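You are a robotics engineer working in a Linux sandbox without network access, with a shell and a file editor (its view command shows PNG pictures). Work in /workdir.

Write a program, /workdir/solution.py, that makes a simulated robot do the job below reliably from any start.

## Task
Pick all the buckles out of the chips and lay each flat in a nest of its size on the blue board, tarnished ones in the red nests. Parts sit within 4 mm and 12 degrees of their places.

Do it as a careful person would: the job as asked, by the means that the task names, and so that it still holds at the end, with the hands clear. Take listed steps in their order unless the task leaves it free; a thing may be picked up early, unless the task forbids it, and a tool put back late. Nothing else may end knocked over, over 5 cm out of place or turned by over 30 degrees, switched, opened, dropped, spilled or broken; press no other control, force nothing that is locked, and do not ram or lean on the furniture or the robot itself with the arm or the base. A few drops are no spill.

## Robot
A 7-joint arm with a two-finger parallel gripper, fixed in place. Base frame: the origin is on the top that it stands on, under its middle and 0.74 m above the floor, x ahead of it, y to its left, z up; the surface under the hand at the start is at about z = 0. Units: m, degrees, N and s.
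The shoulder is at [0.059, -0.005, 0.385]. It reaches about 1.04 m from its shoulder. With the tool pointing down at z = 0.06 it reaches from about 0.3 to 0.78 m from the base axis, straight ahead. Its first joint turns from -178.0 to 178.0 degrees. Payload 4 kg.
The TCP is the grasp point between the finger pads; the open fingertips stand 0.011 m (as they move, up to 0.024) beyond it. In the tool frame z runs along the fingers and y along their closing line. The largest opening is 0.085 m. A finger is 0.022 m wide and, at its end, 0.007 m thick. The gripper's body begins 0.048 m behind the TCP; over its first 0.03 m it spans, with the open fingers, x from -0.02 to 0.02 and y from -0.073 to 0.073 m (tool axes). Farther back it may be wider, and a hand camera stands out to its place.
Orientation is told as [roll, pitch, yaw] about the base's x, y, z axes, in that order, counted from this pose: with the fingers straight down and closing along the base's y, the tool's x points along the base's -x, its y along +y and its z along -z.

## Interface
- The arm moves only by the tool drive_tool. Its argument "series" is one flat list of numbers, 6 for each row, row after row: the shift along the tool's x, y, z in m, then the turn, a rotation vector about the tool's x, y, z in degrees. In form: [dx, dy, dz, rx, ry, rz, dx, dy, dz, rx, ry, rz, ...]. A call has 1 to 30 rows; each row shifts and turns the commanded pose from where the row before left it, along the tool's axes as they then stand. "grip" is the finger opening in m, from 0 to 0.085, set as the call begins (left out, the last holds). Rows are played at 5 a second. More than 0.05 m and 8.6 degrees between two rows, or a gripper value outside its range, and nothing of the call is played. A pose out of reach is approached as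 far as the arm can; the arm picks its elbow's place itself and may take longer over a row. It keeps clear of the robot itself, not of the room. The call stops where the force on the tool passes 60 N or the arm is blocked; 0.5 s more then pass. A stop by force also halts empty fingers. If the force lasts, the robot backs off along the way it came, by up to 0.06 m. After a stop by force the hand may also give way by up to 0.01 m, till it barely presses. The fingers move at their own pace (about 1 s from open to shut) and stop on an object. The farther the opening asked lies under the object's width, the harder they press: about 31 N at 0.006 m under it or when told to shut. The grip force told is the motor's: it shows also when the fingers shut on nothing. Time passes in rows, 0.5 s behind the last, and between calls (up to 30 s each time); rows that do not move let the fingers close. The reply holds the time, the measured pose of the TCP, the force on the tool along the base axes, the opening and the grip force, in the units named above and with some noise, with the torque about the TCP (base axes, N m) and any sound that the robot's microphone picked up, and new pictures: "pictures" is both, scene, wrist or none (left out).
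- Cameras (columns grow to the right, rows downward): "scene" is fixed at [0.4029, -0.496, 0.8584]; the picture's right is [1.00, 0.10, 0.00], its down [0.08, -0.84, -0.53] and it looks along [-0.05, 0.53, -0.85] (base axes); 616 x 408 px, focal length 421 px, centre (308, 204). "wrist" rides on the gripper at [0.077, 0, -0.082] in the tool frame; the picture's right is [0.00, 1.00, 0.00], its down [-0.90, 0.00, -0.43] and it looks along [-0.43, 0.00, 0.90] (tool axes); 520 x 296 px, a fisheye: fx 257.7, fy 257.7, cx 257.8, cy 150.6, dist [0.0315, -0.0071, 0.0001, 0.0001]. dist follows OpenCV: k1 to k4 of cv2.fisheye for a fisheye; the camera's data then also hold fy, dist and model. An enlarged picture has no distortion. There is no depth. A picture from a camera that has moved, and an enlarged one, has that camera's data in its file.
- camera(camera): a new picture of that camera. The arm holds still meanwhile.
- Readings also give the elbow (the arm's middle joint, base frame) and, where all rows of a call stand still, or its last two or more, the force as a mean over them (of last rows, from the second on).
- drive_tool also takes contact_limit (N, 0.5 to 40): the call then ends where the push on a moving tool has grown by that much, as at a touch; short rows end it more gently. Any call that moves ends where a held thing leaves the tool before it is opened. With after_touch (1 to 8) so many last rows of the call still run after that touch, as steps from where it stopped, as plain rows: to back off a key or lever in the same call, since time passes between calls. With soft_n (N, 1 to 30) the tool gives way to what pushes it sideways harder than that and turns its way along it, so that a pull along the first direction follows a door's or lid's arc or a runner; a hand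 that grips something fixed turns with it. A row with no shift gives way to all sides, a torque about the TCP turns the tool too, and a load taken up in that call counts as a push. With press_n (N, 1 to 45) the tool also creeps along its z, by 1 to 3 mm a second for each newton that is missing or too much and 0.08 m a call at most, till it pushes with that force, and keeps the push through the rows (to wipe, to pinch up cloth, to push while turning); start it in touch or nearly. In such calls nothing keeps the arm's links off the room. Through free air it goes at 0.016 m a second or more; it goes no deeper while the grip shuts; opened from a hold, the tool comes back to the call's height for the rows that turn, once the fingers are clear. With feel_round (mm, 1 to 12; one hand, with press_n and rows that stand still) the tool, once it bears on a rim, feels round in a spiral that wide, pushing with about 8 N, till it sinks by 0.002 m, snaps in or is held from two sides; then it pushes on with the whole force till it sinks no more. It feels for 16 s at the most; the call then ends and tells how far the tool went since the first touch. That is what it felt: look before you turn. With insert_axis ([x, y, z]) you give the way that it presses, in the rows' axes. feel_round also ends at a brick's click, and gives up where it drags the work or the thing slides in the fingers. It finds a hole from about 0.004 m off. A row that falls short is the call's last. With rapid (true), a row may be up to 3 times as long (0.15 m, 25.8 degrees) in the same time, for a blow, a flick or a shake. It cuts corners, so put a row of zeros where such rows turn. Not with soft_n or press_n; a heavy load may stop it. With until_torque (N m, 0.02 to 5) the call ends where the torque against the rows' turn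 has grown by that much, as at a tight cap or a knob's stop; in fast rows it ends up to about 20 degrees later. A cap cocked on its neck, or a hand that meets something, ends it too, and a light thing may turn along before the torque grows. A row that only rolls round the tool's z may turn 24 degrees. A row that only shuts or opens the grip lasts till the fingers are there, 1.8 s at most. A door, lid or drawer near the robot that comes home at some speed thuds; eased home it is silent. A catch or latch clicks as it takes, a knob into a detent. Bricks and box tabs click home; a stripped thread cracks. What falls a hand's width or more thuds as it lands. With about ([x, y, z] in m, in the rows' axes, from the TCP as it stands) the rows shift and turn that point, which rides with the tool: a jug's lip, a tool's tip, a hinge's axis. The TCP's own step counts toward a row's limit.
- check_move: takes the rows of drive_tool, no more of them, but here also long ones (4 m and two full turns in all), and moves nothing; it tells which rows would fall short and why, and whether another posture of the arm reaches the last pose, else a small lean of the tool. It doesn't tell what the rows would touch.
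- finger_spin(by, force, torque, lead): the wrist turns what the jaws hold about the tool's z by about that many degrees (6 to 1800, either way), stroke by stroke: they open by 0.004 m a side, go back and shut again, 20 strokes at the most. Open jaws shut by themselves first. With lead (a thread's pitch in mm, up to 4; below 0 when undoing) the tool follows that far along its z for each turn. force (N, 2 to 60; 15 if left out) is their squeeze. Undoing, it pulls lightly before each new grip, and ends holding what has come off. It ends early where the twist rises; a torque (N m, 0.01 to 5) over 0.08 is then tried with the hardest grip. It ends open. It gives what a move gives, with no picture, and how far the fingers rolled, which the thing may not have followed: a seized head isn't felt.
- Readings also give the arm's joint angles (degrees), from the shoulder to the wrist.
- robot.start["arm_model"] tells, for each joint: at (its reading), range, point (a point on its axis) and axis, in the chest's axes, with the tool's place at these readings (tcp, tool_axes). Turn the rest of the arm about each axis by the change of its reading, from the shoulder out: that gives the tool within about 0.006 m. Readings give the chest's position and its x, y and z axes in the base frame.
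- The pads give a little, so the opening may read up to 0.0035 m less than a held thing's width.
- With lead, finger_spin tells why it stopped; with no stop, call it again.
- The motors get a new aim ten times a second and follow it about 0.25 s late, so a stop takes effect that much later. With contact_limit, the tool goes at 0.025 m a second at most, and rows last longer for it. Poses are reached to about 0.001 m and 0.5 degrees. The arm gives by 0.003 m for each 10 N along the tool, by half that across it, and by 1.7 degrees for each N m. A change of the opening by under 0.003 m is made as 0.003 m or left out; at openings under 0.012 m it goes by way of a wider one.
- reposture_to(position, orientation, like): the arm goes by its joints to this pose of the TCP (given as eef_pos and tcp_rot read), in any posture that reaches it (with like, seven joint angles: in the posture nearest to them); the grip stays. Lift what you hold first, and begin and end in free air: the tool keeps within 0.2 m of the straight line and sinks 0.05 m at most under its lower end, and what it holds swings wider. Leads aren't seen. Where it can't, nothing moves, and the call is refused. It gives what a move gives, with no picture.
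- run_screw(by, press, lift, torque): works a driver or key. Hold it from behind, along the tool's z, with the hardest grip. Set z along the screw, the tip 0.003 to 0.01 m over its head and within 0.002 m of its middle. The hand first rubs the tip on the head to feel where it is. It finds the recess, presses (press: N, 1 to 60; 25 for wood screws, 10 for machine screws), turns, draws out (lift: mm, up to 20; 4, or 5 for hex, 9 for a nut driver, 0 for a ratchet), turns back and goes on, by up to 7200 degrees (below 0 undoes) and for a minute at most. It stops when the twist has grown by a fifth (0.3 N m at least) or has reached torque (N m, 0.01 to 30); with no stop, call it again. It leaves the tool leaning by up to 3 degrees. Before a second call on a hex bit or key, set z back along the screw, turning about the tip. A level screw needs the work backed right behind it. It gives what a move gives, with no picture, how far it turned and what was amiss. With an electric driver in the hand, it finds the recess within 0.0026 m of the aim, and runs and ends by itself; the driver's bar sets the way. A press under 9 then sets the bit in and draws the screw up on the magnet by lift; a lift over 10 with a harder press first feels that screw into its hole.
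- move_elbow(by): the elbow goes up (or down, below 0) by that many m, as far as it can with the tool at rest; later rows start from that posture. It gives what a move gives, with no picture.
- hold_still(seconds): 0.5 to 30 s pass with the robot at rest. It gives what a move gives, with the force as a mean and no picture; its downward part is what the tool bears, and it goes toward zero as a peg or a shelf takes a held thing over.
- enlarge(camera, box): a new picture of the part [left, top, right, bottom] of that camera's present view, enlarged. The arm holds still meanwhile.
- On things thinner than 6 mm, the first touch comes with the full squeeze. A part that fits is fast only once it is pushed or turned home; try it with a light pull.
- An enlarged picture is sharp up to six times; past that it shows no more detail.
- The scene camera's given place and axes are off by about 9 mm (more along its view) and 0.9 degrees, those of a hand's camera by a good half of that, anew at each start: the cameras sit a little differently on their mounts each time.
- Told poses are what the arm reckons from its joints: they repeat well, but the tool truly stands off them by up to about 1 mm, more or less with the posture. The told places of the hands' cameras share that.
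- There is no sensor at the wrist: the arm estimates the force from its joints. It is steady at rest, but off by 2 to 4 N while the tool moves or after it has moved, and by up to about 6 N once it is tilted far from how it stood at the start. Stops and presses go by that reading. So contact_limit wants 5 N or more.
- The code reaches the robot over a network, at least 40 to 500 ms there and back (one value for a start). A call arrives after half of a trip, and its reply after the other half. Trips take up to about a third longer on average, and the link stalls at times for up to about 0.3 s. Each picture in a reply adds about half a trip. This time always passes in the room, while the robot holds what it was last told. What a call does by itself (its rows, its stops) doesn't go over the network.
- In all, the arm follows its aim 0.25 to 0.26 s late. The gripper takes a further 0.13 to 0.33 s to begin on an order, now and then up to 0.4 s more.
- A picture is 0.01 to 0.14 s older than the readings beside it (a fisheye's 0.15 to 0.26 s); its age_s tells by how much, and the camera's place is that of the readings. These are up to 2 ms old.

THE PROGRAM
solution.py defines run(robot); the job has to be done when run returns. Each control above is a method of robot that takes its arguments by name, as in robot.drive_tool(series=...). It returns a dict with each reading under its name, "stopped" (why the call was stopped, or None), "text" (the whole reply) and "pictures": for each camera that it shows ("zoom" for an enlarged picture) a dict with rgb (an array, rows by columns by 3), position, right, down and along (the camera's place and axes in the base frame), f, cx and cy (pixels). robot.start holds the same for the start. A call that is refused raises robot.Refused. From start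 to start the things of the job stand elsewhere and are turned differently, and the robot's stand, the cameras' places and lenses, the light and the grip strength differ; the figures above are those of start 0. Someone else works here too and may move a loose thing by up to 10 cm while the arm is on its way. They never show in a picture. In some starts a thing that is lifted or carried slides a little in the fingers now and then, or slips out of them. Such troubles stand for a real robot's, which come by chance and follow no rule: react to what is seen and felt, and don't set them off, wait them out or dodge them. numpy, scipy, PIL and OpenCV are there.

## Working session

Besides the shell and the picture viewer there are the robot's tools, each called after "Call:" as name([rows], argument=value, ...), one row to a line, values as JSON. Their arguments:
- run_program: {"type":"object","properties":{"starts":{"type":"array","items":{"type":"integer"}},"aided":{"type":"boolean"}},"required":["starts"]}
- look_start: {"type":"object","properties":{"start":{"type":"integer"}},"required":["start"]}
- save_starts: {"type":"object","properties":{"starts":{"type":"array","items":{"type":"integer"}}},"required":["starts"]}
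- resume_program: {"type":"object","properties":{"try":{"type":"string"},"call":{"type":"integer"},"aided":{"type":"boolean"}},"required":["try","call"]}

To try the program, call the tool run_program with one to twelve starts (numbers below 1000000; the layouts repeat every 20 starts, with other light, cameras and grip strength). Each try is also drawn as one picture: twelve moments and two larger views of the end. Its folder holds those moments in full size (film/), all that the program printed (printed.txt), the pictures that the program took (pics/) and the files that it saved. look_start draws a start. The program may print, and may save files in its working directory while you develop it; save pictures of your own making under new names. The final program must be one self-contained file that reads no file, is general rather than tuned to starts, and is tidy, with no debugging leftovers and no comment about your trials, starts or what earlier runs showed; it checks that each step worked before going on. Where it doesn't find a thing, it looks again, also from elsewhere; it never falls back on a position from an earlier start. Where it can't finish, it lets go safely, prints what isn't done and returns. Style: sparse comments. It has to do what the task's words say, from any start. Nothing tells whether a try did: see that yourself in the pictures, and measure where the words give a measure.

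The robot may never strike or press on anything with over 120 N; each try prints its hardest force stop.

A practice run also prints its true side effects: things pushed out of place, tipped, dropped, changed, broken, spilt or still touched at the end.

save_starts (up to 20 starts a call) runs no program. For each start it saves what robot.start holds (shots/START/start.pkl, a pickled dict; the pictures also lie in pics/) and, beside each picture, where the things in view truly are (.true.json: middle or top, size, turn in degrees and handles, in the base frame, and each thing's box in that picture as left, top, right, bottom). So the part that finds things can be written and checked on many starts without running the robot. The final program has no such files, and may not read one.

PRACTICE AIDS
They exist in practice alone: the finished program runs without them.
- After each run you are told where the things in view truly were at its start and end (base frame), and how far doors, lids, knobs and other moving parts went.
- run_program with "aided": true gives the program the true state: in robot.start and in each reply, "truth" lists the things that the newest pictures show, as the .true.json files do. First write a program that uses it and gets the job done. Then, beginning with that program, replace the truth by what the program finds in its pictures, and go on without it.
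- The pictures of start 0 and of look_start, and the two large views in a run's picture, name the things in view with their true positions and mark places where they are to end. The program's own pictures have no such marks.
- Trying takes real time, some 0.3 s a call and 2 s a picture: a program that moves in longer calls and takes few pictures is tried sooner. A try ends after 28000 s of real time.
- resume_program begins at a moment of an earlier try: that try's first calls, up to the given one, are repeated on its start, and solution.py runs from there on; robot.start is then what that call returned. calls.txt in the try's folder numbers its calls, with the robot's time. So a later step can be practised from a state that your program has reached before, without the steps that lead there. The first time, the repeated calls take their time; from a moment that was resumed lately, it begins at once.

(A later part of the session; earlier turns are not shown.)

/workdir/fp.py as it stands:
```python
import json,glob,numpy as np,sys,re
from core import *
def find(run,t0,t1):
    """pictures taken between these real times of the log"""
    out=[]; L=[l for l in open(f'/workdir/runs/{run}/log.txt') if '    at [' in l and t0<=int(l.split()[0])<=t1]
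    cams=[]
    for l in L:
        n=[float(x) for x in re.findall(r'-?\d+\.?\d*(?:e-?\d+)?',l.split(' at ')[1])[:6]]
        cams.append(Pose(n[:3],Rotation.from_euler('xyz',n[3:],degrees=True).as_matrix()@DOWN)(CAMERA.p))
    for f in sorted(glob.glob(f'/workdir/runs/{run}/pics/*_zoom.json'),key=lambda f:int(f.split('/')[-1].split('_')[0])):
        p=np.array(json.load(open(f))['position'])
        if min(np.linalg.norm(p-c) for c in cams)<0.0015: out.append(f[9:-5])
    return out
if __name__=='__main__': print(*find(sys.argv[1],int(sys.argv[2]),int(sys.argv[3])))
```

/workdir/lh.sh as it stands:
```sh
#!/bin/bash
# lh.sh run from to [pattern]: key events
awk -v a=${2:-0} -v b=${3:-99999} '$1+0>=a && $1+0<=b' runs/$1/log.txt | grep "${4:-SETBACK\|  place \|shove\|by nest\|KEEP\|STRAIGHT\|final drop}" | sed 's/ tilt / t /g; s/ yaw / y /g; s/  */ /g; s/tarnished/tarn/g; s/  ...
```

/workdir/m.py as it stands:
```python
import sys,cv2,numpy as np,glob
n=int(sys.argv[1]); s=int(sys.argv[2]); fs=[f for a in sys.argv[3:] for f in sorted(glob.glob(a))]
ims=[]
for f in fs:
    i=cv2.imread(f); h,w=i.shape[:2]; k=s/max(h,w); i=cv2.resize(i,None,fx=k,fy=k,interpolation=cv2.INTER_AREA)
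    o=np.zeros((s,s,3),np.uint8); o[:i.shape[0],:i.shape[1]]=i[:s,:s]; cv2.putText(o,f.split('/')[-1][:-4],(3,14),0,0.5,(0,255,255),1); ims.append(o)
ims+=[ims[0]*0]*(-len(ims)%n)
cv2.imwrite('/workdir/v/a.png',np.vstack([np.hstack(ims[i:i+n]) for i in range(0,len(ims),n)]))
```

Call:
run_program(starts=[80,89,97,83,86,96,81,82], aided=true)

```text
start 80: the program ran to its end; ended at 2178 s after 1569 calls; force stops 0; side effects: none; picture: runs/020_start80/film.png
truly, at the start (base frame, m): small buckle middle [0.479, 0.031, 0.017], turned -170.0 degrees; small buckle middle [0.417, 0.096, 0.017], turned -101.0 degrees; tarnished buckle middle [0.534, -0.007, 0.013], turned -21.0 degrees; tarnished buckle middle [0.347, -0.006, 0.012], turned -168.0 degrees; small buckle middle [0.593, -0.076, 0.017], turned -91.0 degrees; small buckle middle [0.464, -0.12, 0.013], turned 125.0 degrees; small buckle middle [0.492, -0.062, 0.017], turned 69.0 degrees; small buckle middle [0.384, 0.044, 0.016], turned 47.0 degrees; medium buckle middle [0.339, -0.098, 0.022], turned 137.0 degrees; medium buckle middle [0.465, -0.212, 0.022], turned -99.0 degrees; medium buckle middle [0.432, -0.012, 0.022], turned -68.0 degrees; medium buckle middle [0.284, -0.039, 0.022], turned -159.0 degrees; large buckle middle [0.506, -0.175, 0.023], turned 33.0 degrees; large buckle middle [0.393, -0.056, 0.023], turned 34.0 degrees; large buckle middle [0.559, -0.132, 0.023], turned 49.0 degrees; large buckle middle [0.41, -0.16, 0.023], turned 32.0 degrees
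truly, at the end (base frame, m): small buckle middle [0.174, 0.143, 0.02], turned -45.0 degrees; tarnished buckle middle [0.506, -0.054, 0.018], turned 97.0 degrees; tarnished buckle middle [0.188, 0.056, 0.02], turned -45.0 degrees; small buckle middle [0.121, 0.194, 0.02], turned -45.0 degrees; small buckle middle [0.085, 0.157, 0.02], turned -45.0 degrees; small buckle middle [0.224, 0.092, 0.02], turned -45.0 degrees; small buckle middle [0.071, 0.245, 0.02], turned -45.0 degrees; medium buckle middle [0.163, 0.236, 0.021], turned -45.0 degrees; medium buckle middle [0.113, 0.286, 0.021], turned -45.0 degrees; medium buckle middle [0.214, 0.185, 0.021], turned -45.0 degrees; medium buckle middle [0.265, 0.134, 0.021], turned -45.0 degrees; large buckle middle [0.315, 0.183, 0.021], turned -45.0 degrees; large buckle middle [0.264, 0.234, 0.021], turned -45.0 degrees; large buckle middle [0.213, 0.285, 0.021], turned -45.0 degrees; large buckle middle [0.162, 0.335, 0.021], turned -45.0 degrees; leaflet middle [0.417, 0.316, 0.133], turned -43.0 degrees
Not done: no buckle is seated in these nests: small, tarnished

start 89: the program ran to its end; ended at 2843 s after 1932 calls; force stops 0; side effects: none; picture: runs/020_start89/film.png
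truly, at the start (base frame, m): small buckle middle [0.477, 0.04, 0.017], turned -172.0 degrees; small buckle middle [0.415, 0.091, 0.017], turned -99.0 degrees; tarnished buckle middle [0.538, -0.009, 0.015], turned -20.0 degrees; tarnished buckle middle [0.336, 0.009, 0.017], turned -163.0 degrees; small buckle middle [0.593, -0.076, 0.017], turned -91.0 degrees; small buckle middle [0.445, -0.11, 0.017], turned 112.0 degrees; small buckle middle [0.507, -0.067, 0.016], turned 70.0 degrees; small buckle middle [0.37, 0.064, 0.016], turned 44.0 degrees; medium buckle middle [0.339, -0.098, 0.022], turned 137.0 degrees; medium buckle middle [0.468, -0.209, 0.022], turned -101.0 degrees; medium buckle middle [0.432, -0.012, 0.022], turned -68.0 degrees; medium buckle middle [0.284, -0.039, 0.022], turned -159.0 degrees; large buckle middle [0.51, -0.173, 0.023], turned 31.0 degrees; large buckle middle [0.393, -0.056, 0.023], turned 34.0 degrees; large buckle middle [0.559, -0.132, 0.023], turned 49.0 degrees; large buckle middle [0.41, -0.16, 0.023], turned 33.0 degrees
truly, at the end (base frame, m): small buckle middle [0.071, 0.245, 0.02], turned -45.0 degrees; tarnished buckle middle [0.136, 0.106, 0.02], turned -46.0 degrees; tarnished buckle middle [0.187, 0.056, 0.02], turned -46.0 degrees; small buckle middle [0.122, 0.195, 0.02], turned -45.0 degrees; small buckle middle [0.173, 0.144, 0.02], turned -45.0 degrees; small buckle middle [0.268, -0.274, 0.002], turned 165.0 degrees; small buckle middle [0.224, 0.093, 0.02], turned -45.0 degrees; medium buckle middle [0.163, 0.235, 0.021], turned -47.0 degrees; medium buckle middle [0.112, 0.286, 0.021], turned -45.0 degrees; medium buckle middle [0.265, 0.134, 0.021], turned -45.0 degrees; medium buckle middle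 [0.215, 0.185, 0.021], turned -44.0 degrees; large buckle middle [0.162, 0.336, 0.021], turned -45.0 degrees; large buckle middle [0.212, 0.285, 0.021], turned -44.0 degrees; leaflet middle [0.49, 0.264, 0.133], turned -45.0 degrees
Not done: no buckle is seated in these nests: small

start 97: the program ran to its end; ended at 3238 s after 2504 calls; force stops 0; side effects: none; picture: runs/020_start97/film.png
truly, at the start (base frame, m): small buckle middle [0.474, 0.038, 0.017], turned -170.0 degrees; small buckle middle [0.425, 0.083, 0.012], turned -100.0 degrees; tarnished buckle middle [0.528, -0.015, 0.014], turned -17.0 degrees; tarnished buckle middle [0.33, 0.012, 0.016], turned 170.0 degrees; small buckle middle [0.593, -0.076, 0.017], turned -91.0 degrees; small buckle middle [0.462, -0.123, 0.012], turned 91.0 degrees; small buckle middle [0.489, -0.057, 0.017], turned 61.0 degrees; small buckle middle [0.375, 0.051, 0.017], turned 39.0 degrees; medium buckle middle [0.339, -0.098, 0.022], turned 137.0 degrees; medium buckle middle [0.468, -0.209, 0.022], turned -101.0 degrees; medium buckle middle [0.432, -0.012, 0.022], turned -68.0 degrees; medium buckle middle [0.284, -0.039, 0.022], turned -159.0 degrees; large buckle middle [0.51, -0.173, 0.023], turned 31.0 degrees; large buckle middle [0.393, -0.056, 0.023], turned 34.0 degrees; large buckle middle [0.559, -0.132, 0.023], turned 49.0 degrees; large buckle middle [0.41, -0.16, 0.023], turned 33.0 degrees
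truly, at the end (base frame, m): small buckle middle [0.122, 0.195, 0.02], turned -44.0 degrees; tarnished buckle middle [0.524, -0.006, 0.008], turned -38.0 degrees; tarnished buckle middle [0.47, -0.186, 0.013], turned 19.0 degrees; small buckle middle [0.224, 0.092, 0.02], turned -45.0 degrees; small buckle middle [0.085, 0.157, 0.02], turned -45.0 degrees; small buckle middle [0.173, 0.143, 0.02], turned -45.0 degrees; medium buckle middle [0.162, 0.235, 0.021], turned -45.0 degrees; medium buckle middle [0.112, 0.286, 0.021], turned -43.0 degrees; medium buckle middle [0.214, 0.184, 0.021], turned -45.0 degrees; medium buckle middle [0.265, 0.134, 0.021], turned -46.0 degrees; large buckle middle [0.315, 0.182, 0.021], turned -45.0 degrees; large buckle middle [0.264, 0.234, 0.021], turned -44.0 degrees; large buckle middle [0.162, 0.337, 0.021], turned -44.0 degrees; large buckle middle [0.212, 0.284, 0.021], turned -45.0 degrees; leaflet middle [0.482, 0.255, 0.133], turned -43.0 degrees
Not done: no buckle is seated in these nests: small, tarnished, tarnished

start 83: the program ran to its end; ended at 1788 s after 1281 calls; force stops 0; side effects: none; picture: runs/020_start83/film.png
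truly, at the start (base frame, m): small buckle middle [0.419, 0.37, 0.014], turned -133.0 degrees; small buckle middle [0.327, 0.363, 0.017], turned -56.0 degrees; tarnished buckle middle [0.498, 0.367, 0.017], turned 27.0 degrees; tarnished buckle middle [0.311, 0.234, 0.014], turned -107.0 degrees; small buckle middle [0.568, 0.363, 0.017], turned -49.0 degrees; small buckle middle [0.492, 0.237, 0.017], turned 157.0 degrees; small buckle middle [0.492, 0.308, 0.017], turned 117.0 degrees; small buckle middle [0.332, 0.304, 0.017], turned 81.0 degrees; medium buckle middle [0.409, 0.17, 0.022], turned -178.0 degrees; medium buckle middle [0.579, 0.183, 0.022], turned -56.0 degrees; medium buckle middle [0.414, 0.297, 0.022], turned -23.0 degrees; medium buckle middle [0.329, 0.176, 0.022], turned -109.0 degrees; large buckle middle [0.583, 0.239, 0.023], turned 76.0 degrees; large buckle middle [0.418, 0.239, 0.023], turned 79.0 degrees; large buckle middle [0.589, 0.302, 0.023], turned 94.0 degrees; large buckle middle [0.503, 0.177, 0.023], turned 77.0 degrees
truly, at the end (base frame, m): small buckle middle [0.121, 0.225, 0.02], turned 0.0 degrees; small buckle middle [0.321, 0.381, 0.012], turned -140.0 degrees; tarnished buckle middle [0.193, 0.172, 0.02], turned 0.0 degrees; tarnished buckle middle [0.121, 0.172, 0.02], turned 0.0 degrees; small buckle middle [0.048, 0.224, 0.02], turned 0.0 degrees; small buckle middle [0.192, 0.224, 0.02], turned 0.0 degrees; medium buckle middle [-0.023, 0.282, 0.021], turned 0.0 degrees; medium buckle middle [0.049, 0.281, 0.021], turned 0.0 degrees; medium buckle middle [0.121, 0.282, 0.021], turned -1.0 degrees; medium buckle middle [0.193, 0.282, 0.021], turned 0.0 degrees; large buckle middle [0.193, 0.351, 0.021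], turned 0.0 degrees; large buckle middle [0.049, 0.353, 0.021], turned 0.0 degrees; large buckle middle [-0.023, 0.351, 0.021], turned 0.0 degrees; large buckle middle [0.122, 0.351, 0.021], turned 0.0 degrees; leaflet middle [0.258, 0.527, 0.133], turned 0.0 degrees
Not done: no buckle is seated in these nests: small

start 86: the program ran to its end; ended at 2994 s after 1844 calls; force stops 0; side effects: something was spilt; picture: runs/020_start86/film.png
truly, at the start (base frame, m): small buckle middle [0.409, 0.362, 0.017], turned -125.0 degrees; small buckle middle [0.327, 0.363, 0.017], turned -56.0 degrees; tarnished buckle middle [0.472, 0.36, 0.006], turned 17.0 degrees; tarnished buckle middle [0.321, 0.24, 0.016], turned -121.0 degrees; small buckle middle [0.587, 0.366, 0.013], turned -50.0 degrees; small buckle middle [0.482, 0.239, 0.015], turned 148.0 degrees; small buckle middle [0.506, 0.301, 0.016], turned 101.0 degrees; small buckle middle [0.334, 0.304, 0.017], turned 88.0 degrees; medium buckle middle [0.409, 0.17, 0.022], turned -178.0 degrees; medium buckle middle [0.579, 0.183, 0.022], turned -56.0 degrees; medium buckle middle [0.414, 0.297, 0.022], turned -23.0 degrees; medium buckle middle [0.328, 0.173, 0.022], turned -114.0 degrees; large buckle middle [0.583, 0.239, 0.023], turned 76.0 degrees; large buckle middle [0.418, 0.239, 0.023], turned 79.0 degrees; large buckle middle [0.589, 0.302, 0.023], turned 94.0 degrees; large buckle middle [0.503, 0.177, 0.023], turned 77.0 degrees
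truly, at the end (base frame, m): small buckle middle [0.049, 0.224, 0.02], turned 0.0 degrees; tarnished buckle middle [0.478, 0.361, 0.006], turned 13.0 degrees; tarnished buckle middle [0.193, 0.172, 0.02], turned 0.0 degrees; small buckle middle [0.591, 0.356, 0.006], turned -68.0 degrees; small buckle middle [0.121, 0.224, 0.02], turned 0.0 degrees; small buckle middle [0.193, 0.223, 0.02], turned 0.0 degrees; medium buckle middle [0.193, 0.282, 0.021], turned 0.0 degrees; medium buckle middle [0.049, 0.282, 0.021], turned -1.0 degrees; medium buckle middle [0.242, 0.123, 0.018], turned -91.0 degrees; large buckle middle [0.049, 0.351, 0.021], turned 0.0 degrees; large buckle middle [0.193, 0.351, 0.021], turned 0.0 degrees; large buckle middle [-0.023, 0.352, 0.021], turned 0.0 degrees; large buckle middle [0.12, 0.352, 0.021], turned 0.0 degrees; leaflet middle [0.254, 0.522, 0.133], turned 2.0 degrees
Not done: no buckle is seated in these nests: small, tarnished, medium

start 96: the program ran to its end; ended at 2154 s after 1148 calls; force stops 0; side effects: none; picture: runs/020_start96/film.png
truly, at the start (base frame, m): small buckle middle [0.409, 0.362, 0.017], turned -125.0 degrees; small buckle middle [0.327, 0.358, 0.017], turned -54.0 degrees; tarnished buckle middle [0.498, 0.36, 0.017], turned 22.0 degrees; tarnished buckle middle [0.315, 0.234, 0.016], turned -99.0 degrees; small buckle middle [0.571, 0.365, 0.017], turned -51.0 degrees; small buckle middle [0.492, 0.237, 0.017], turned 157.0 degrees; small buckle middle [0.517, 0.295, 0.012], turned 124.0 degrees; small buckle middle [0.309, 0.302, 0.015], turned 97.0 degrees; medium buckle middle [0.409, 0.17, 0.022], turned -178.0 degrees; medium buckle middle [0.587, 0.182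, 0.022], turned -52.0 degrees; medium buckle middle [0.414, 0.297, 0.022], turned -23.0 degrees; medium buckle middle [0.328, 0.173, 0.022], turned -114.0 degrees; large buckle middle [0.588, 0.238, 0.023], turned 80.0 degrees; large buckle middle [0.418, 0.239, 0.023], turned 79.0 degrees; large buckle middle [0.589, 0.302, 0.023], turned 94.0 degrees; large buckle middle [0.503, 0.177, 0.023], turned 77.0 degrees
truly, at the end (base frame, m): small buckle middle [0.121, 0.225, 0.02], turned 0.0 degrees; small buckle middle [0.193, 0.224, 0.02], turned -1.0 degrees; tarnished buckle middle [0.193, 0.173, 0.02], turned 0.0 degrees; tarnished buckle middle [0.121, 0.171, 0.02], turned -1.0 degrees; small buckle middle [-0.024, 0.223, 0.02], turned 0.0 degrees; small buckle middle [0.048, 0.223, 0.02], turned 0.0 degrees; medium buckle middle [-0.023, 0.282, 0.021], turned 0.0 degrees; medium buckle middle [0.05, 0.281, 0.021], turned 0.0 degrees; medium buckle middle [0.193, 0.282, 0.021], turned 0.0 degrees; medium buckle middle [0.121, 0.281, 0.021], turned 0.0 degrees; large buckle middle [0.049, 0.351, 0.021], turned 0.0 degrees; large buckle middle [0.193, 0.352, 0.021], turned 1.0 degrees; large buckle middle [-0.023, 0.353, 0.021], turned 0.0 degrees; large buckle middle [0.121, 0.352, 0.021], turned 0.0 degrees; leaflet middle [0.26, 0.534, 0.133], turned 0.0 degrees
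Not done: chips may still lie on the table.

start 81: the program ran to its end; ended at 2140 s after 1436 calls; force stops 0; side effects: none; picture: runs/020_start81/film.png
truly, at the start (base frame, m): small buckle middle [0.549, 0.034, 0.017], turned -170.0 degrees; small buckle middle [0.488, 0.096, 0.017], turned -101.0 degrees; tarnished buckle middle [0.6, -0.012, 0.012], turned -22.0 degrees; tarnished buckle middle [0.388, 0.015, 0.016], turned -160.0 degrees; small buckle middle [0.664, -0.076, 0.017], turned -91.0 degrees; small buckle middle [0.524, -0.102, 0.016], turned 121.0 degrees; small buckle middle [0.587, -0.081, 0.012], turned 81.0 degrees; small buckle middle [0.447, 0.046, 0.016], turned 33.0 degrees; medium buckle middle [0.409, -0.098, 0.022], turned 137.0 degrees; medium buckle middle [0.539, -0.209, 0.022], turned -101.0 degrees; medium buckle middle [0.503, -0.012, 0.022], turned -68.0 degrees; medium buckle middle [0.355, -0.039, 0.022], turned -159.0 degrees; large buckle middle [0.581, -0.173, 0.023], turned 31.0 degrees; large buckle middle [0.464, -0.056, 0.023], turned 34.0 degrees; large buckle middle [0.63, -0.132, 0.023], turned 49.0 degrees; large buckle middle [0.48, -0.16, 0.023], turned 32.0 degrees
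truly, at the end (base frame, m): small buckle middle [0.295, 0.093, 0.02], turned -45.0 degrees; small buckle middle [0.142, 0.246, 0.02], turned -45.0 degrees; tarnished buckle middle [0.259, 0.055, 0.02], turned -45.0 degrees; tarnished buckle middle [0.207, 0.107, 0.02], turned -45.0 degrees; small buckle middle [0.244, 0.143, 0.02], turned -45.0 degrees; small buckle middle [0.156, 0.158, 0.02], turned -45.0 degrees; small buckle middle [0.391, -0.324, 0.002], turned -15.0 degrees; small buckle middle [0.193, 0.194, 0.02], turned -45.0 degrees; medium buckle middle [0.285, 0.185, 0.021], turned -46.0 degrees; medium buckle middle [0.183, 0.286, 0.021], turned -45.0 degrees; medium buckle middle [0.234, 0.236, 0.021], turned -45.0 degrees; medium buckle middle [0.335, 0.133, 0.021], turned -45.0 degrees; large buckle middle [0.335, 0.234, 0.021], turned -45.0 degrees; large buckle middle [0.386, 0.183, 0.021], turned -45.0 degrees; large buckle middle [0.232, 0.336, 0.021], turned -45.0 degrees; large buckle middle [0.284, 0.285, 0.021], turned -45.0 degrees
Not done: no buckle is seated in these nests: small

start 82: the program ran to its end; ended at 1752 s after 1103 calls; force stops 0; side effects: none; picture: runs/020_start82/film.png
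truly, at the start (base frame, m): small buckle middle [0.441, 0.145, 0.017], turned -168.0 degrees; small buckle middle [0.382, 0.202, 0.017], turned -101.0 degrees; tarnished buckle middle [0.5, 0.079, 0.017], turned -23.0 degrees; tarnished buckle middle [0.309, 0.115, 0.013], turned -169.0 degrees; small buckle middle [0.551, 0.034, 0.017], turned -83.0 degrees; small buckle middle [0.409, -0.004, 0.017], turned 112.0 degrees; small buckle middle [0.456, 0.044, 0.017], turned 69.0 degrees; small buckle middle [0.336, 0.163, 0.017], turned 43.0 degrees; medium buckle middle [0.303, 0.008, 0.022], turned 137.0 degrees; medium buckle middle [0.433, -0.103, 0.022], turned -101.0 degrees; medium buckle middle [0.404, 0.09, 0.022], turned -70.0 degrees; medium buckle middle [0.249, 0.067, 0.022], turned -159.0 degrees; large buckle middle [0.475, -0.067, 0.023], turned 31.0 degrees; large buckle middle [0.358, 0.05, 0.023], turned 34.0 degrees; large buckle middle [0.524, -0.026, 0.023], turned 49.0 degrees; large buckle middle [0.374, -0.054, 0.023], turned 33.0 degrees
truly, at the end (base frame, m): small buckle middle [0.087, 0.301, 0.02], turned -45.0 degrees; tarnished buckle middle [0.151, 0.162, 0.02], turned -45.0 degrees; tarnished buckle middle [0.101, 0.212, 0.02], turned -45.0 degrees; small buckle middle [0.189, 0.2, 0.02], turned -45.0 degrees; small buckle middle [0.138, 0.25, 0.02], turned -45.0 degrees; small buckle middle [0.036, 0.352, 0.02], turned -45.0 degrees; small buckle middle [-0.001, 0.315, 0.02], turned -45.0 degrees; medium buckle middle [0.23, 0.239, 0.021], turned -45.0 degrees; medium buckle middle [0.077, 0.393, 0.021], turned -45.0 degrees; medium buckle middle [0.128, 0.342, 0.021], turned -45.0 degrees; medium buckle middle [0.179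, 0.29, 0.021], turned -45.0 degrees; large buckle middle [0.279, 0.289, 0.021], turned -45.0 degrees; large buckle middle [0.228, 0.34, 0.021], turned -45.0 degrees; large buckle middle [0.126, 0.442, 0.021], turned -44.0 degrees; large buckle middle [0.177, 0.391, 0.021], turned -45.0 degrees; leaflet middle [0.455, 0.37, 0.133], turned -45.0 degrees
```

```bash
cd /workdir; for s in 80 89 97 83 86 96 81 82; do echo "== $s $(tail -1 runs/020_start$s/log.txt | cut -c1-5) $(grep -c HANDLE runs/020_start$s/log.txt) handles: $(grep -o 'SETBACK.*' runs/020_start$s/log.txt | sed -E 's/stopped in row [0-9]+: //; s/SETBACK //' | cut -c1-28 | sort | uniq -c | sed 's/  */ /g' | tr '\n' ';')"; done; W=130 ./lh.sh 020_start81 0 9999 'SETBACK\|  place small\|shove\|STRAIGHT\|final drop\|grips for small\|set down' | tail -32
```

```text
== 80 3088  81 handles:  15 no grip in reach; 1 the buckle has moved; 15 the fingers missed; 1 the held thing left the tool;
== 89 3381  73 handles: 
== 97 3929  129 handles:  29 no grip in reach; 1 row 1 steps farther than a r; 6 the buckle has moved; 36 the fingers missed; 6 the held thing left the tool;
== 83 2502  66 handles:  16 no grip in reach; 3 the held thing left the tool;
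== 86 3863  91 handles:  16 no grip in reach; 35 the fingers missed; 3 the held thing left the tool;
== 96 2491  49 handles:  1 the fingers missed;
== 81 2687  57 handles:  2 the fingers missed;
== 82 2643  48 handles:  3 the fingers missed; 2 the held thing left the tool;
1145 place small [36 -42] drop 0.4 short 0.0
1150 final drop 1.7 short 0.0 gap 22.2
1215 set down excess 0 flat lean -3
1261 place small [108 -42] drop 0.4 short 0.0
1267 final drop 1.2 short 0.0 gap 22.6
1316 STRAIGHTEN [38 41 20 143 -103 17 -20] [-8 26 3 100 -2 54 2] None
1357 set down excess 0 flat lean -36
1400 place small [-36 -94] drop 0.4 short 0.0
1404 final drop 0.4 short 0.0 gap 7.4
1527 set down excess -6 flat lean 68
1556 STRAIGHTEN [-32 77 -26 109 112 87 -174] [-9 26 2 100 -1 54 1] None
1595 set down excess 0 flat lean 0
1628 set down excess 0 flat lean 0
1667 set down excess 0 flat lean 0
1713 set down excess 0 flat lean 0
1760 set down excess 0 flat lean 0
1862 SETBACK the fingers missed
1921 set down excess 3 flat lean -51
2021 final drop 1.8 short 0.0 gap 22.8
2070 SETBACK the fingers missed
2098 set down excess 0 flat lean -25
2138 final drop 0.4 short 0.0 gap 21.6
2177 set down excess 0 flat lean 0
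2208 set down excess 0 flat lean 0
2233 set down excess 0 flat lean 0
2261 set down excess 0 flat lean 0
2284 set down excess 0 flat lean 0
2308 set down excess 0 flat lean 0
2331 set down excess 0 flat lean 0
2357 set down excess 0 flat lean 0
2382 set down excess 0 flat lean 0
2408 set down excess 0 flat lean 0
```

```bash
cd /workdir && W=170 ./lh.sh 020_start81 1570 1635 'HANDLE\|grip\|check\|STRAIGHT\|set down\|side' | cut -c1-170 | head -24; grep 'grips for' runs/020_start81/log.txt | grep -E 'small' | cut -c1-140; grep ' sheet ' runs/020_start81/log.txt
```

```text
1576 grip <grip h 90 lean 0 along 0.0 sink 3.0 bite 4.5 span 20.2> for None
1595 set down excess 0 flat lean 0
1602 HANDLE <small [390.2 -323.7 2] y -15.0 t 0.0 s 0.74 c 0.06> open 3
1610 side up 0.73 down 0.55
1614 grip <grip h 90 lean 0 along 0.0 sink 3.0 bite 4.5 span 20.2> for None
1628 set down excess 0 flat lean 0
1633 HANDLE <small [340.6 -274.3 2] y -30.0 t 0.0 s 0.74 c 0.06> open 3
 815 grips for small [-108.  -94.] [(2.3, <grip h 90 lean 54 along 0.0 sink 2.0 bite 2.5 span 5.0>)]
 816 grips for small [-36. -94.] [(1.9, <grip h 90 lean 50 along -2.1 sink 2.0 bite 2.5 span 5.0>)]
 818 grips for small [-108.  -42.] [(1.9, <grip h 90 lean 35 along 0.0 sink 2.0 bite 2.5 span 5.0>)]
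 820 grips for small [-36. -42.] [(1.9, <grip h 90 lean 35 along 0.0 sink 2.0 bite 2.5 span 5.0>)]
 822 grips for small [ 36. -42.] [(1.9, <grip h 90 lean 35 along 0.0 sink 2.0 bite 2.5 span 5.0>)]
 824 grips for small [108. -42.] [(1.9, <grip h 90 lean 35 along 0.0 sink 2.0 bite 2.5 span 5.0>)]
  65 sheet [0.195 0.161 0.   ] 2.9
```

```bash
cd /workdir && grep -E 'examined|TIDY|  chip |lifted' runs/020_start81/log.txt | awk '$1>1480' | cut -c1-140 | head -14; python3 m.py 4 300 $(python3 fp.py 020_start81 1603 1614 | tr ' ' '\n' | head -4 | sed 's/$/.png/')
```

```text
1569   examined <small [ 440.1 -372.4    2.2] yaw -0.6 tilt 0.0 s 0.74 c 0.06 b -0.00> chips 1 clean False
1610   examined <small [ 390.3 -324.3    2. ] yaw -14.9 tilt 0.7 s 0.74 c 0.06 b -0.00> chips 1 clean False
1640   examined <small [ 340.3 -274.4    2.4] yaw -29.7 tilt 0.1 s 0.76 c 0.06 b -0.00> chips 1 clean False
1687   examined <small [ 389.8 -323.2    2.3] yaw -15.1 tilt 0.4 s 0.75 c 0.06 b -0.00> chips 1 clean False
1733   examined <small [ 340.4 -274.1    2.2] yaw -29.9 tilt 0.3 s 0.76 c 0.07 b -0.00> chips 1 clean False
1774 TIDY []
1778 TIDY [array([ 469., -292.,    4.])]
1802   chip [ 469. -292.    4.] asked 2.6 width 2.9 1.6
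1803   lifted 2.3 0.8
1808 TIDY [array([ 471., -279.,    4.])]
1824   chip [ 471. -280.    4.] asked 2.6 width 4.4 4.6
1826   lifted 4.4 4.8
1835 TIDY []
1984   examined <tarnished [ 293.1 -215.6    2.5] yaw 178.3 tilt 0.5 s 0.53 c 0.00 b 0.11> chips 0 clean True
```

View /workdir/v/a.png

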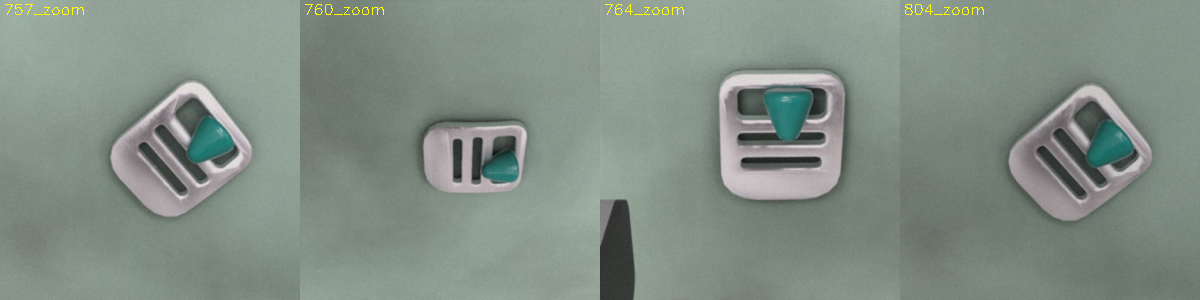

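```bash
cd /workdir && W=135 ./lh.sh 020_start89 1500 9999 'SETBACK\|  place small\|shove\|stroke\|STRAIGHT\|final drop\|set down\|by nest .-[0-9]* -94' | head -42;  grep 'examined' runs/020_start89/log.txt | tail -2 | cut -c1-130
```

```text
1538 shove 42.9 to 26.9 low 22.5 lean 63.0 skew 9 gap 9.5
1555 stroke 22.1 to 23.1 left 5.5 F 1.5 stop
1566 stroke 26.0 to 24.2 left 4.4 F 1.1 stop
1576 stroke 26.5 to 25.4 left 0.0 F 0.1 
1613 shove 28.0 to 15.0 low 24.9 lean 65.0 skew 12 gap 5.4
1625 stroke 24.9 to 24.5 left 1.1 F 3.2 
1677 set down excess 0 flat lean -3
1729 set down excess 0 flat lean -1
1801 set down excess 0 flat lean 0
1828 STRAIGHTEN [-60 47 -19 139 111 15 26] [-13 18 -0 113 0 49 0] None
1859 set down excess 0 flat lean -1
1898 set down excess 0 flat lean 0
1956 set down excess 0 flat lean 1
2029 set down excess 0 flat lean 18
2085 final drop 1.5 short 0.0 gap 22.8
2137 set down excess 0 flat lean 57
2172 set down excess 0 flat lean 5
2240 set down excess 0 flat lean -1
2291 set down excess 0 flat lean 5
2331 set down excess 0 flat lean -1
2345 STRAIGHTEN [-21 62 49 101 118 -48 -20] [-11 18 1 112 -1 49 1] None
2378 set down excess 0 flat lean 6
2425 set down excess 0 flat lean 0
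2442 STRAIGHTEN [-61 48 -19 139 110 15 27] [-12 18 1 113 -0 49 0] None
2476 set down excess 0 flat lean 29
2510 set down excess 0 flat lean -1
2520 STRAIGHTEN [-70 49 -23 125 -120 -19 71] [-12 18 1 112 -0 50 1] None
2537 set down excess 0 flat lean -1
2565 set down excess 0 flat lean 0
2596 set down excess 0 flat lean 0
2625 set down excess 0 flat lean 1
2659 set down excess 0 flat lean 0
2670 STRAIGHTEN [-58 47 -16 139 110 12 27] [-11 18 2 112 -1 49 1] None
2687 set down excess 0 flat lean -1
2720 set down excess 0 flat lean 0
2732 STRAIGHTEN [-60 47 -18 139 108 14 29] [-12 18 0 112 0 49 0] None
2749 set down excess 0 flat lean -1
2784 set down excess 0 flat lean 0
2812 set down excess 0 flat lean 1
2842 set down excess 0 flat lean -1
2869 set down excess 0 flat lean -1
2907 set down excess 0 flat lean 0
3055   examined <small [ 269.4 -275.1    1.2] yaw 164.7 tilt 0.7 s 0.80 c 0.06 b -0.00> chips 1 clean False
3088   examined <small [ 248.3 -196.7    2.8] yaw -180.0 tilt 1.0 s 0.74 c 0.06 b -0.00> chips 1 clean False
```

```bash
cd /workdir && for s in 80 97 83 86; do echo "== $s"; grep -B14 -m1 'no grip in reach' runs/020_start$s/log.txt | grep -vE '^ *[0-9]+ +(at|check|elbow)' | sed 's/ tilt / t /g; s/ yaw / y /g; s/  */ /g; s/ c 0.00//' | cut -c1-170 | tail -4; done; for s in 80 97 86; do echo "== $s missed"; grep -E 'closed' runs/020_start$s/log.txt | awk '{d=$3-$5; if (d>1.6||d<-1.6) printf "%s:%s/%s/h%s ", $1,$3,$5,$7}'; echo; done
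```

```text
== 80
2213 HANDLE <small [ 34.8 208.4 20. ] y -44.7 t 0.0 s 0.80 b -0.10> open 4
2219 seen <small [ 37.2 213.2 24.5] y -63.1 t 12.8 s 0.80 b -0.10> 0.8 | true smal [ 36. 213. 24.] y -64.0 t 12
2219 by nest [-108. -94.] [-1.9 4.7 4.5] -18.5 12.8 | TRUE [-2.4 4.1 4. ] y -19 t 12 z [0.018, 0.029]
2219 SETBACK no grip in reach
== 97
2223 SETBACK no grip in reach
== 83
1220 seen <small [555.7 -4.3 2. ] y 31.9 t 2.1 s -0.42 b -0.01> -0.42 
1240 HANDLE <small [321.7 380.3 13.3] y -145.7 t 29.6 s 0.64 c 0.04 b -0.00> open 5
1246 seen <small [322.5 379.9 13.9] y -146.1 t 29.4 s 0.81 c 0.02 b -0.00> 0.81 | true smal [321. 381. 14.] y -143.0 t 29
1246 SETBACK no grip in reach
== 86
3048 HANDLE <small [-36.3 165.5 13.6] y -1.9 t 4.2 s 0.68 b -0.07> open 3
3053 seen <small [-25.3 165.2 18.6] y 177.7 t 7.0 s 0.53 b -0.25> 0.53 | true smal [-24. 173. 20.] y 0.0 t 0
3058 seen <small [-24.6 166.9 19.7] y 177.5 t 6.7 s 0.42 b -0.25> 0.42 | true smal [-24. 173. 20.] y 0.0 t 0
3058 SETBACK no grip in reach
== 80 missed
2578:18.5/28.0/h1.1 2616:21.3/28.0/h10.5 2635:22.0/28.0/h11.3 2654:21.3/28.0/h9.0 2670:21.5/28.0/h9.9 2686:21.5/28.0/h9.2 2702:21.3/28.0/h10.8 2720:22.0/28.0/h8.7 2736:21.5/28.0/h9.8 2755:21.3/28.0/h10.0 2780:21.5/28.0/h10.3 2796:21.5/28.0/h10.2 2815:21.5/28.0/h9.9 2835:22.0/28.0/h11.0 2857:21.5/28.0/h10.3 
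== 97 missed
1492:20.1/28.0/h2.0 1760:21.8/28.0/h3.8 1786:22.1/28.0/h1.3 2619:23.1/28.0/h1.6 2962:22.4/28.0/h6.6 2980:21.8/28.0/h10.2 2998:21.8/28.0/h9.6 3015:22.1/28.0/h8.7 3032:22.1/28.0/h10.3 3049:21.1/28.0/h9.8 3104:21.8/28.0/h8.5 3120:21.8/28.0/h8.3 3139:21.1/28.0/h10.9 3157:21.8/28.0/h10.5 3172:21.8/28.0/h10.6 3190:21.8/28.0/h8.2 3235:21.8/28.0/h8.3 3249:21.8/28.0/h8.4 3268:21.8/28.0/h10.3 3286:21.8/28.0/h11.8 3651:22.1/28.0/h9.4 3667:22.1/28.0/h9.8 3687:21.8/28.0/h9.5 3703:20.7/28.0/h10.5 3721:21.1/28.0/h10.7 3738:22.1/28.0/h10.0 3755:22.1/28.0/h8.9 3770:22.4/28.0/h6.7 3787:22.8/28.0/h6.5 3803:20.7/28.0/h11.1 3820:21.1/28.0/h12.4 3836:22.4/28.0/h8.7 3853:21.8/28.0/h9.2 3870:22.4/28.0/h6.5 3889:21.1/28.0/h12.6 3906:22.1/28.0/h9.6 
== 86 missed
1916:26.4/33.2/h3.1 2495:21.6/28.0/h12.2 2523:20.8/28.0/h11.1 2542:21.1/28.0/h10.5 2563:21.6/28.0/h12.4 2607:21.1/28.0/h12.5 2651:22.4/28.0/h11.1 2692:21.6/28.0/h11.3 2730:21.6/28.0/h11.9 2771:22.1/28.0/h13.1 2807:22.4/28.0/h11.1 2838:21.1/28.0/h11.2 2862:22.1/28.0/h11.0 2906:21.6/28.0/h13.0 2944:20.8/28.0/h11.1 2976:21.1/28.0/h12.0 3129:23.2/28.0/h12.2 3154:22.4/28.0/h11.4 3176:22.4/28.0/h11.5 3209:22.1/28.0/h12.0 3233:21.6/28.0/h10.4 3255:21.1/28.0/h10.3 3280:22.1/28.0/h6.5 3304:22.1/28.0/h9.8 3321:21.1/28.0/h10.5 3398:22.1/28.0/h10.9 3419:22.4/28.0/h10.8 3442:21.1/28.0/h10.6 3464:21.6/28.0/h10.6 3492:22.1/28.0/h9.1 3514:21.6/28.0/h11.5 3564:22.1/28.0/h10.3 3588:22.1/28.0/h10.8 3609:21.6/28.0/h9.8 3631:22.1/28.0/h10.5 
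```

```bash
cd /workdir && f() { python3 fp.py $1 $2 $3 | tr ' ' '\n' | head -1 | sed 's/$/.png/'; }; python3 m.py 3 380 $(f 020_start80 2600 2612) $(f 020_start97 2968 2976) $(f 020_start97 3108 3116) $(f 020_start86 2505 2520) $(f 020_start86 3135 3150) $(f 020_start83 1241 1246); W=150 ./lh.sh 020_start86 2500 2545 'seen\|  grip\|closed'; awk '$1>=2512 && $1<=2524' runs/020_start86/log.txt | grep ' at ' | sed -E 's/ h [0-9]+ q \[[^]]*\]//' | cut -c1-170
```

```text
2510 seen <small [590.3 356.9 5.6] y -68.1 t 0.7 s 0.61> 0.61 | true smal [591 356 6] y -68.0 t 0
2516 grip <grip h 270 lean 0 along 10.3 sink 2.0 bite 3.4 span 13.4> for None
2523 closed 20.8 of 28.0 high 11.1
2530 seen <small [590.7 356.1 5.8] y -68.1 t 0.6 s 0.77 c 0.03> 0.77 | true smal [591 356 6] y -68.0 t 0
2533 grip <grip h 270 lean 30 along -4.1 sink 4.5 bite 4.0 span 8.4> for None
2542 closed 21.1 of 28.0 high 10.5
2514     at [0.5867 0.3681 0.089 ] [-2.2, -0.3, 159.1] F [1.1, 0.0, -0.4] w 0.0584 0.1 e [-0.2  0.5 -0.3]  
2516     at [0.5816 0.3521 0.0629] [-0.6, -0.4, -158.1] F [-0.6, 0.4, -0.2] w 0.0584 0.1 e [ 0.6 -0.4  0.1]  
2518     at [0.5815 0.3522 0.063 ] [-0.6, -0.4, -158.2] F [-0.5, 0.4, -0.3] w 0.0344 0.1 e [0. 0. 0.]  
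2520     at [0.5809 0.3523 0.0398] [-0.9, 0.0, -158.2] F [1.3, 1.3, 1.2] w 0.0344 0.1 e [0.1 0.2 0. ]  
2522     at [0.5808 0.3545 0.0376] [-1.2, 0.6, -157.9] F [0.9, -1.7, 3.2] w 0.0347 0.0 e [0. 0. 0.] stopped in row 7: the force on the tool changed by as much as was aske
2523     at [0.5791 0.3585 0.039 ] [-1.4, 0.9, -157.8] F [-0.3, 4.5, 4.8] w 0.0208 1.3 e [0. 0. 0.]  
2524     at [0.5789 0.3587 0.0389] [-1.5, 0.9, -157.8] F [0.5, 3.0, 1.3] w 0.0344 0.1 e [0. 0. 0.]  
```

View /workdir/v/a.png

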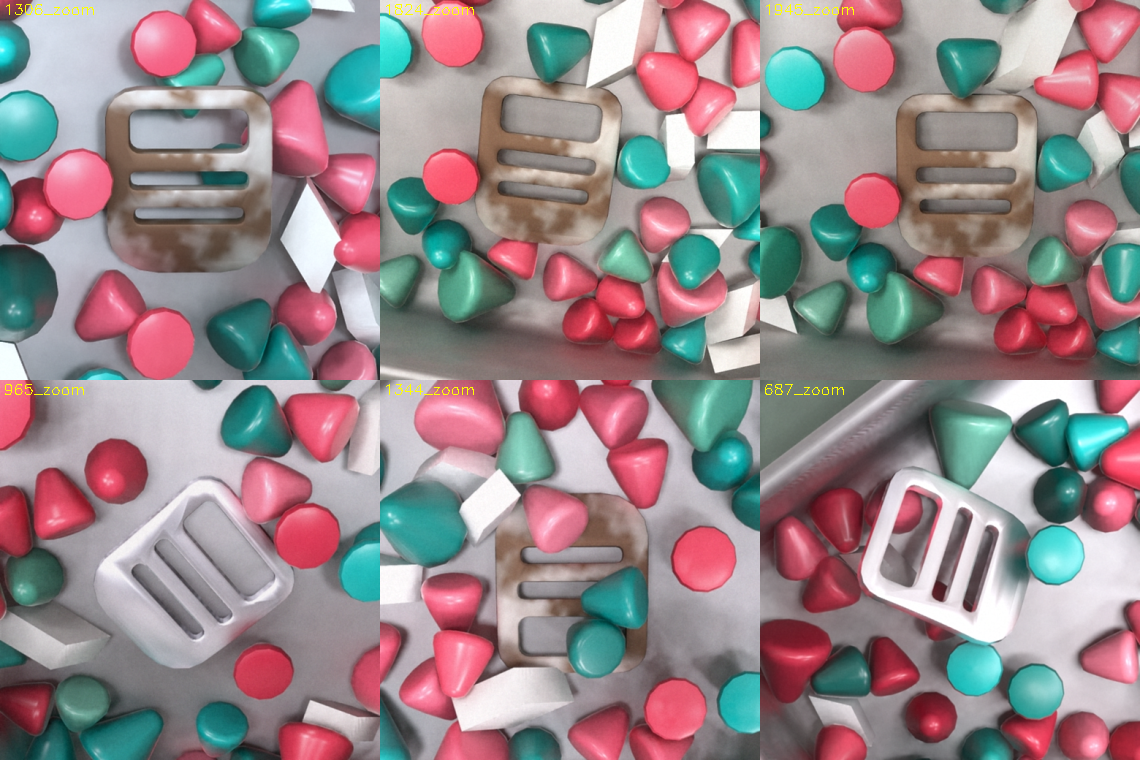

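```bash
cd /workdir && W=112 ./lh.sh 020_start80 1500 2230 'shove\|stroke\|by nest .-108 -94\|by nest .-108. *-94\|place small .-108. *-94' | sed 's/by nest \[-108 -94\]/N/; s/z \[.*//' | head -44
```

```text
1842 place small [-108 -94] drop 6.6 short 0.026
1858 N [-0.2 29.3 5.7] 1.5 2.0 | TRUE [-0.1 28.8 6] y 1 t 2 
1866 shove 45.9 to 29.9 low 22.5 lean 58.0 skew 18 gap 14.3
1875 stroke 22.4 to 23.1 left 6.1 F -0.0 stop
1881 stroke 25.2 to 25.6 left 3.6 F -0.7 stop
1886 stroke 26.0 to 26.0 left 2.9 F 0.4 stop
1890 stroke 26.1 to 26.5 left 0.0 F 1.1 
1897 N [-0.2 27.6 5.7] -0.3 0.8 | TRUE [-0.2 27.4 6] y -0 t 1 
1933 shove 44.1 to 28.1 low 22.5 lean 50.0 skew 18 gap 8.0
1945 stroke 22.8 to 23.3 left 7.9 F 1.2 stop
1955 stroke 25.4 to 25.1 left 5.7 F 0.8 stop
1966 stroke 25.4 to 26.5 left 0.3 F -1.2 stop
1975 stroke 26.0 to 24.7 left 0.0 F 0.8 
1984 N [0.8 14.5 4.8] -3.3 16.1 | TRUE [0.5 14 4] y -3 t 15 
1988 shove 31.2 to 15.2 low 24.9 lean 58.0 skew 18 gap 5.2
2002 stroke 24.8 to 24.6 left 2.9 F 4.3 
2012 stroke 24.7 to 24.9 left 2.5 F 4.0 
2021 stroke 24.1 to 25.2 left 2.2 F 3.6 
2032 stroke 25.0 to 24.9 left 1.8 F 2.8 
2045 N [-2.4 4.5 4.7] -16.6 13.9 | TRUE [-2.4 4.1 4] y -17 t 13 
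2055 shove 22.1 to 15.0 low 24.9 lean 58.0 skew 15 gap 5.6
2068 stroke 24.7 to 25.4 left 4.4 F 1.6 stop
2076 stroke 24.6 to 25.5 left 4.5 F 0.1 stop
2082 stroke 25.1 to 24.9 left 4.4 F 1.2 stop
2086 stroke 26.0 to 26.1 left 4.2 F 2.1 stop
2092 N [-2.6 4.8 4.7] -15.7 12.9 | TRUE [-2.4 4.1 4] y -16 t 12 
2097 shove 22.4 to 15.0 low 24.9 lean 58.0 skew 15 gap 5.6
2102 stroke 24.7 to 24.7 left 3.8 F 5.1 
2107 stroke 25.4 to 25.2 left 4.0 F 1.3 stop
2111 stroke 25.8 to 25.8 left 3.8 F 1.4 stop
2115 stroke 26.6 to 26.0 left 2.6 F 4.3 
2121 N [-2.2 4.7 4.4] -17.8 12.8 | TRUE [-2.4 4.1 4] y -18 t 12 
2126 shove 22.4 to 15.0 low 24.9 lean 58.0 skew 15 gap 5.3
2132 stroke 25.5 to 24.8 left 3.7 F 1.5 stop
2137 stroke 26.0 to 26.1 left 2.1 F 3.0 
2142 stroke 27.2 to 25.8 left 3.6 F 0.7 stop
2146 stroke 27.5 to 27.6 left 0.2 F -0.8 
2152 N [-2.1 4.2 4.6] -18.4 13.0 | TRUE [-1.7 3.4 4] y -19 t 12 
2157 shove 21.9 to 15.0 low 24.9 lean 58.0 skew 15 gap 5.3
2163 stroke 24.3 to 25.1 left 3.9 F 1.8 stop
2167 stroke 25.0 to 24.1 left 3.1 F 5.5 
2174 stroke 25.6 to 24.7 left 3.3 F 3.3 
2176 stroke 26.3 to 25.7 left 3.4 F 1.6 stop
2184 N [-2.4 4.3 4.5] -17.8 13.8 | TRUE [-2.4 4.1 4] y -18 t 13 
```

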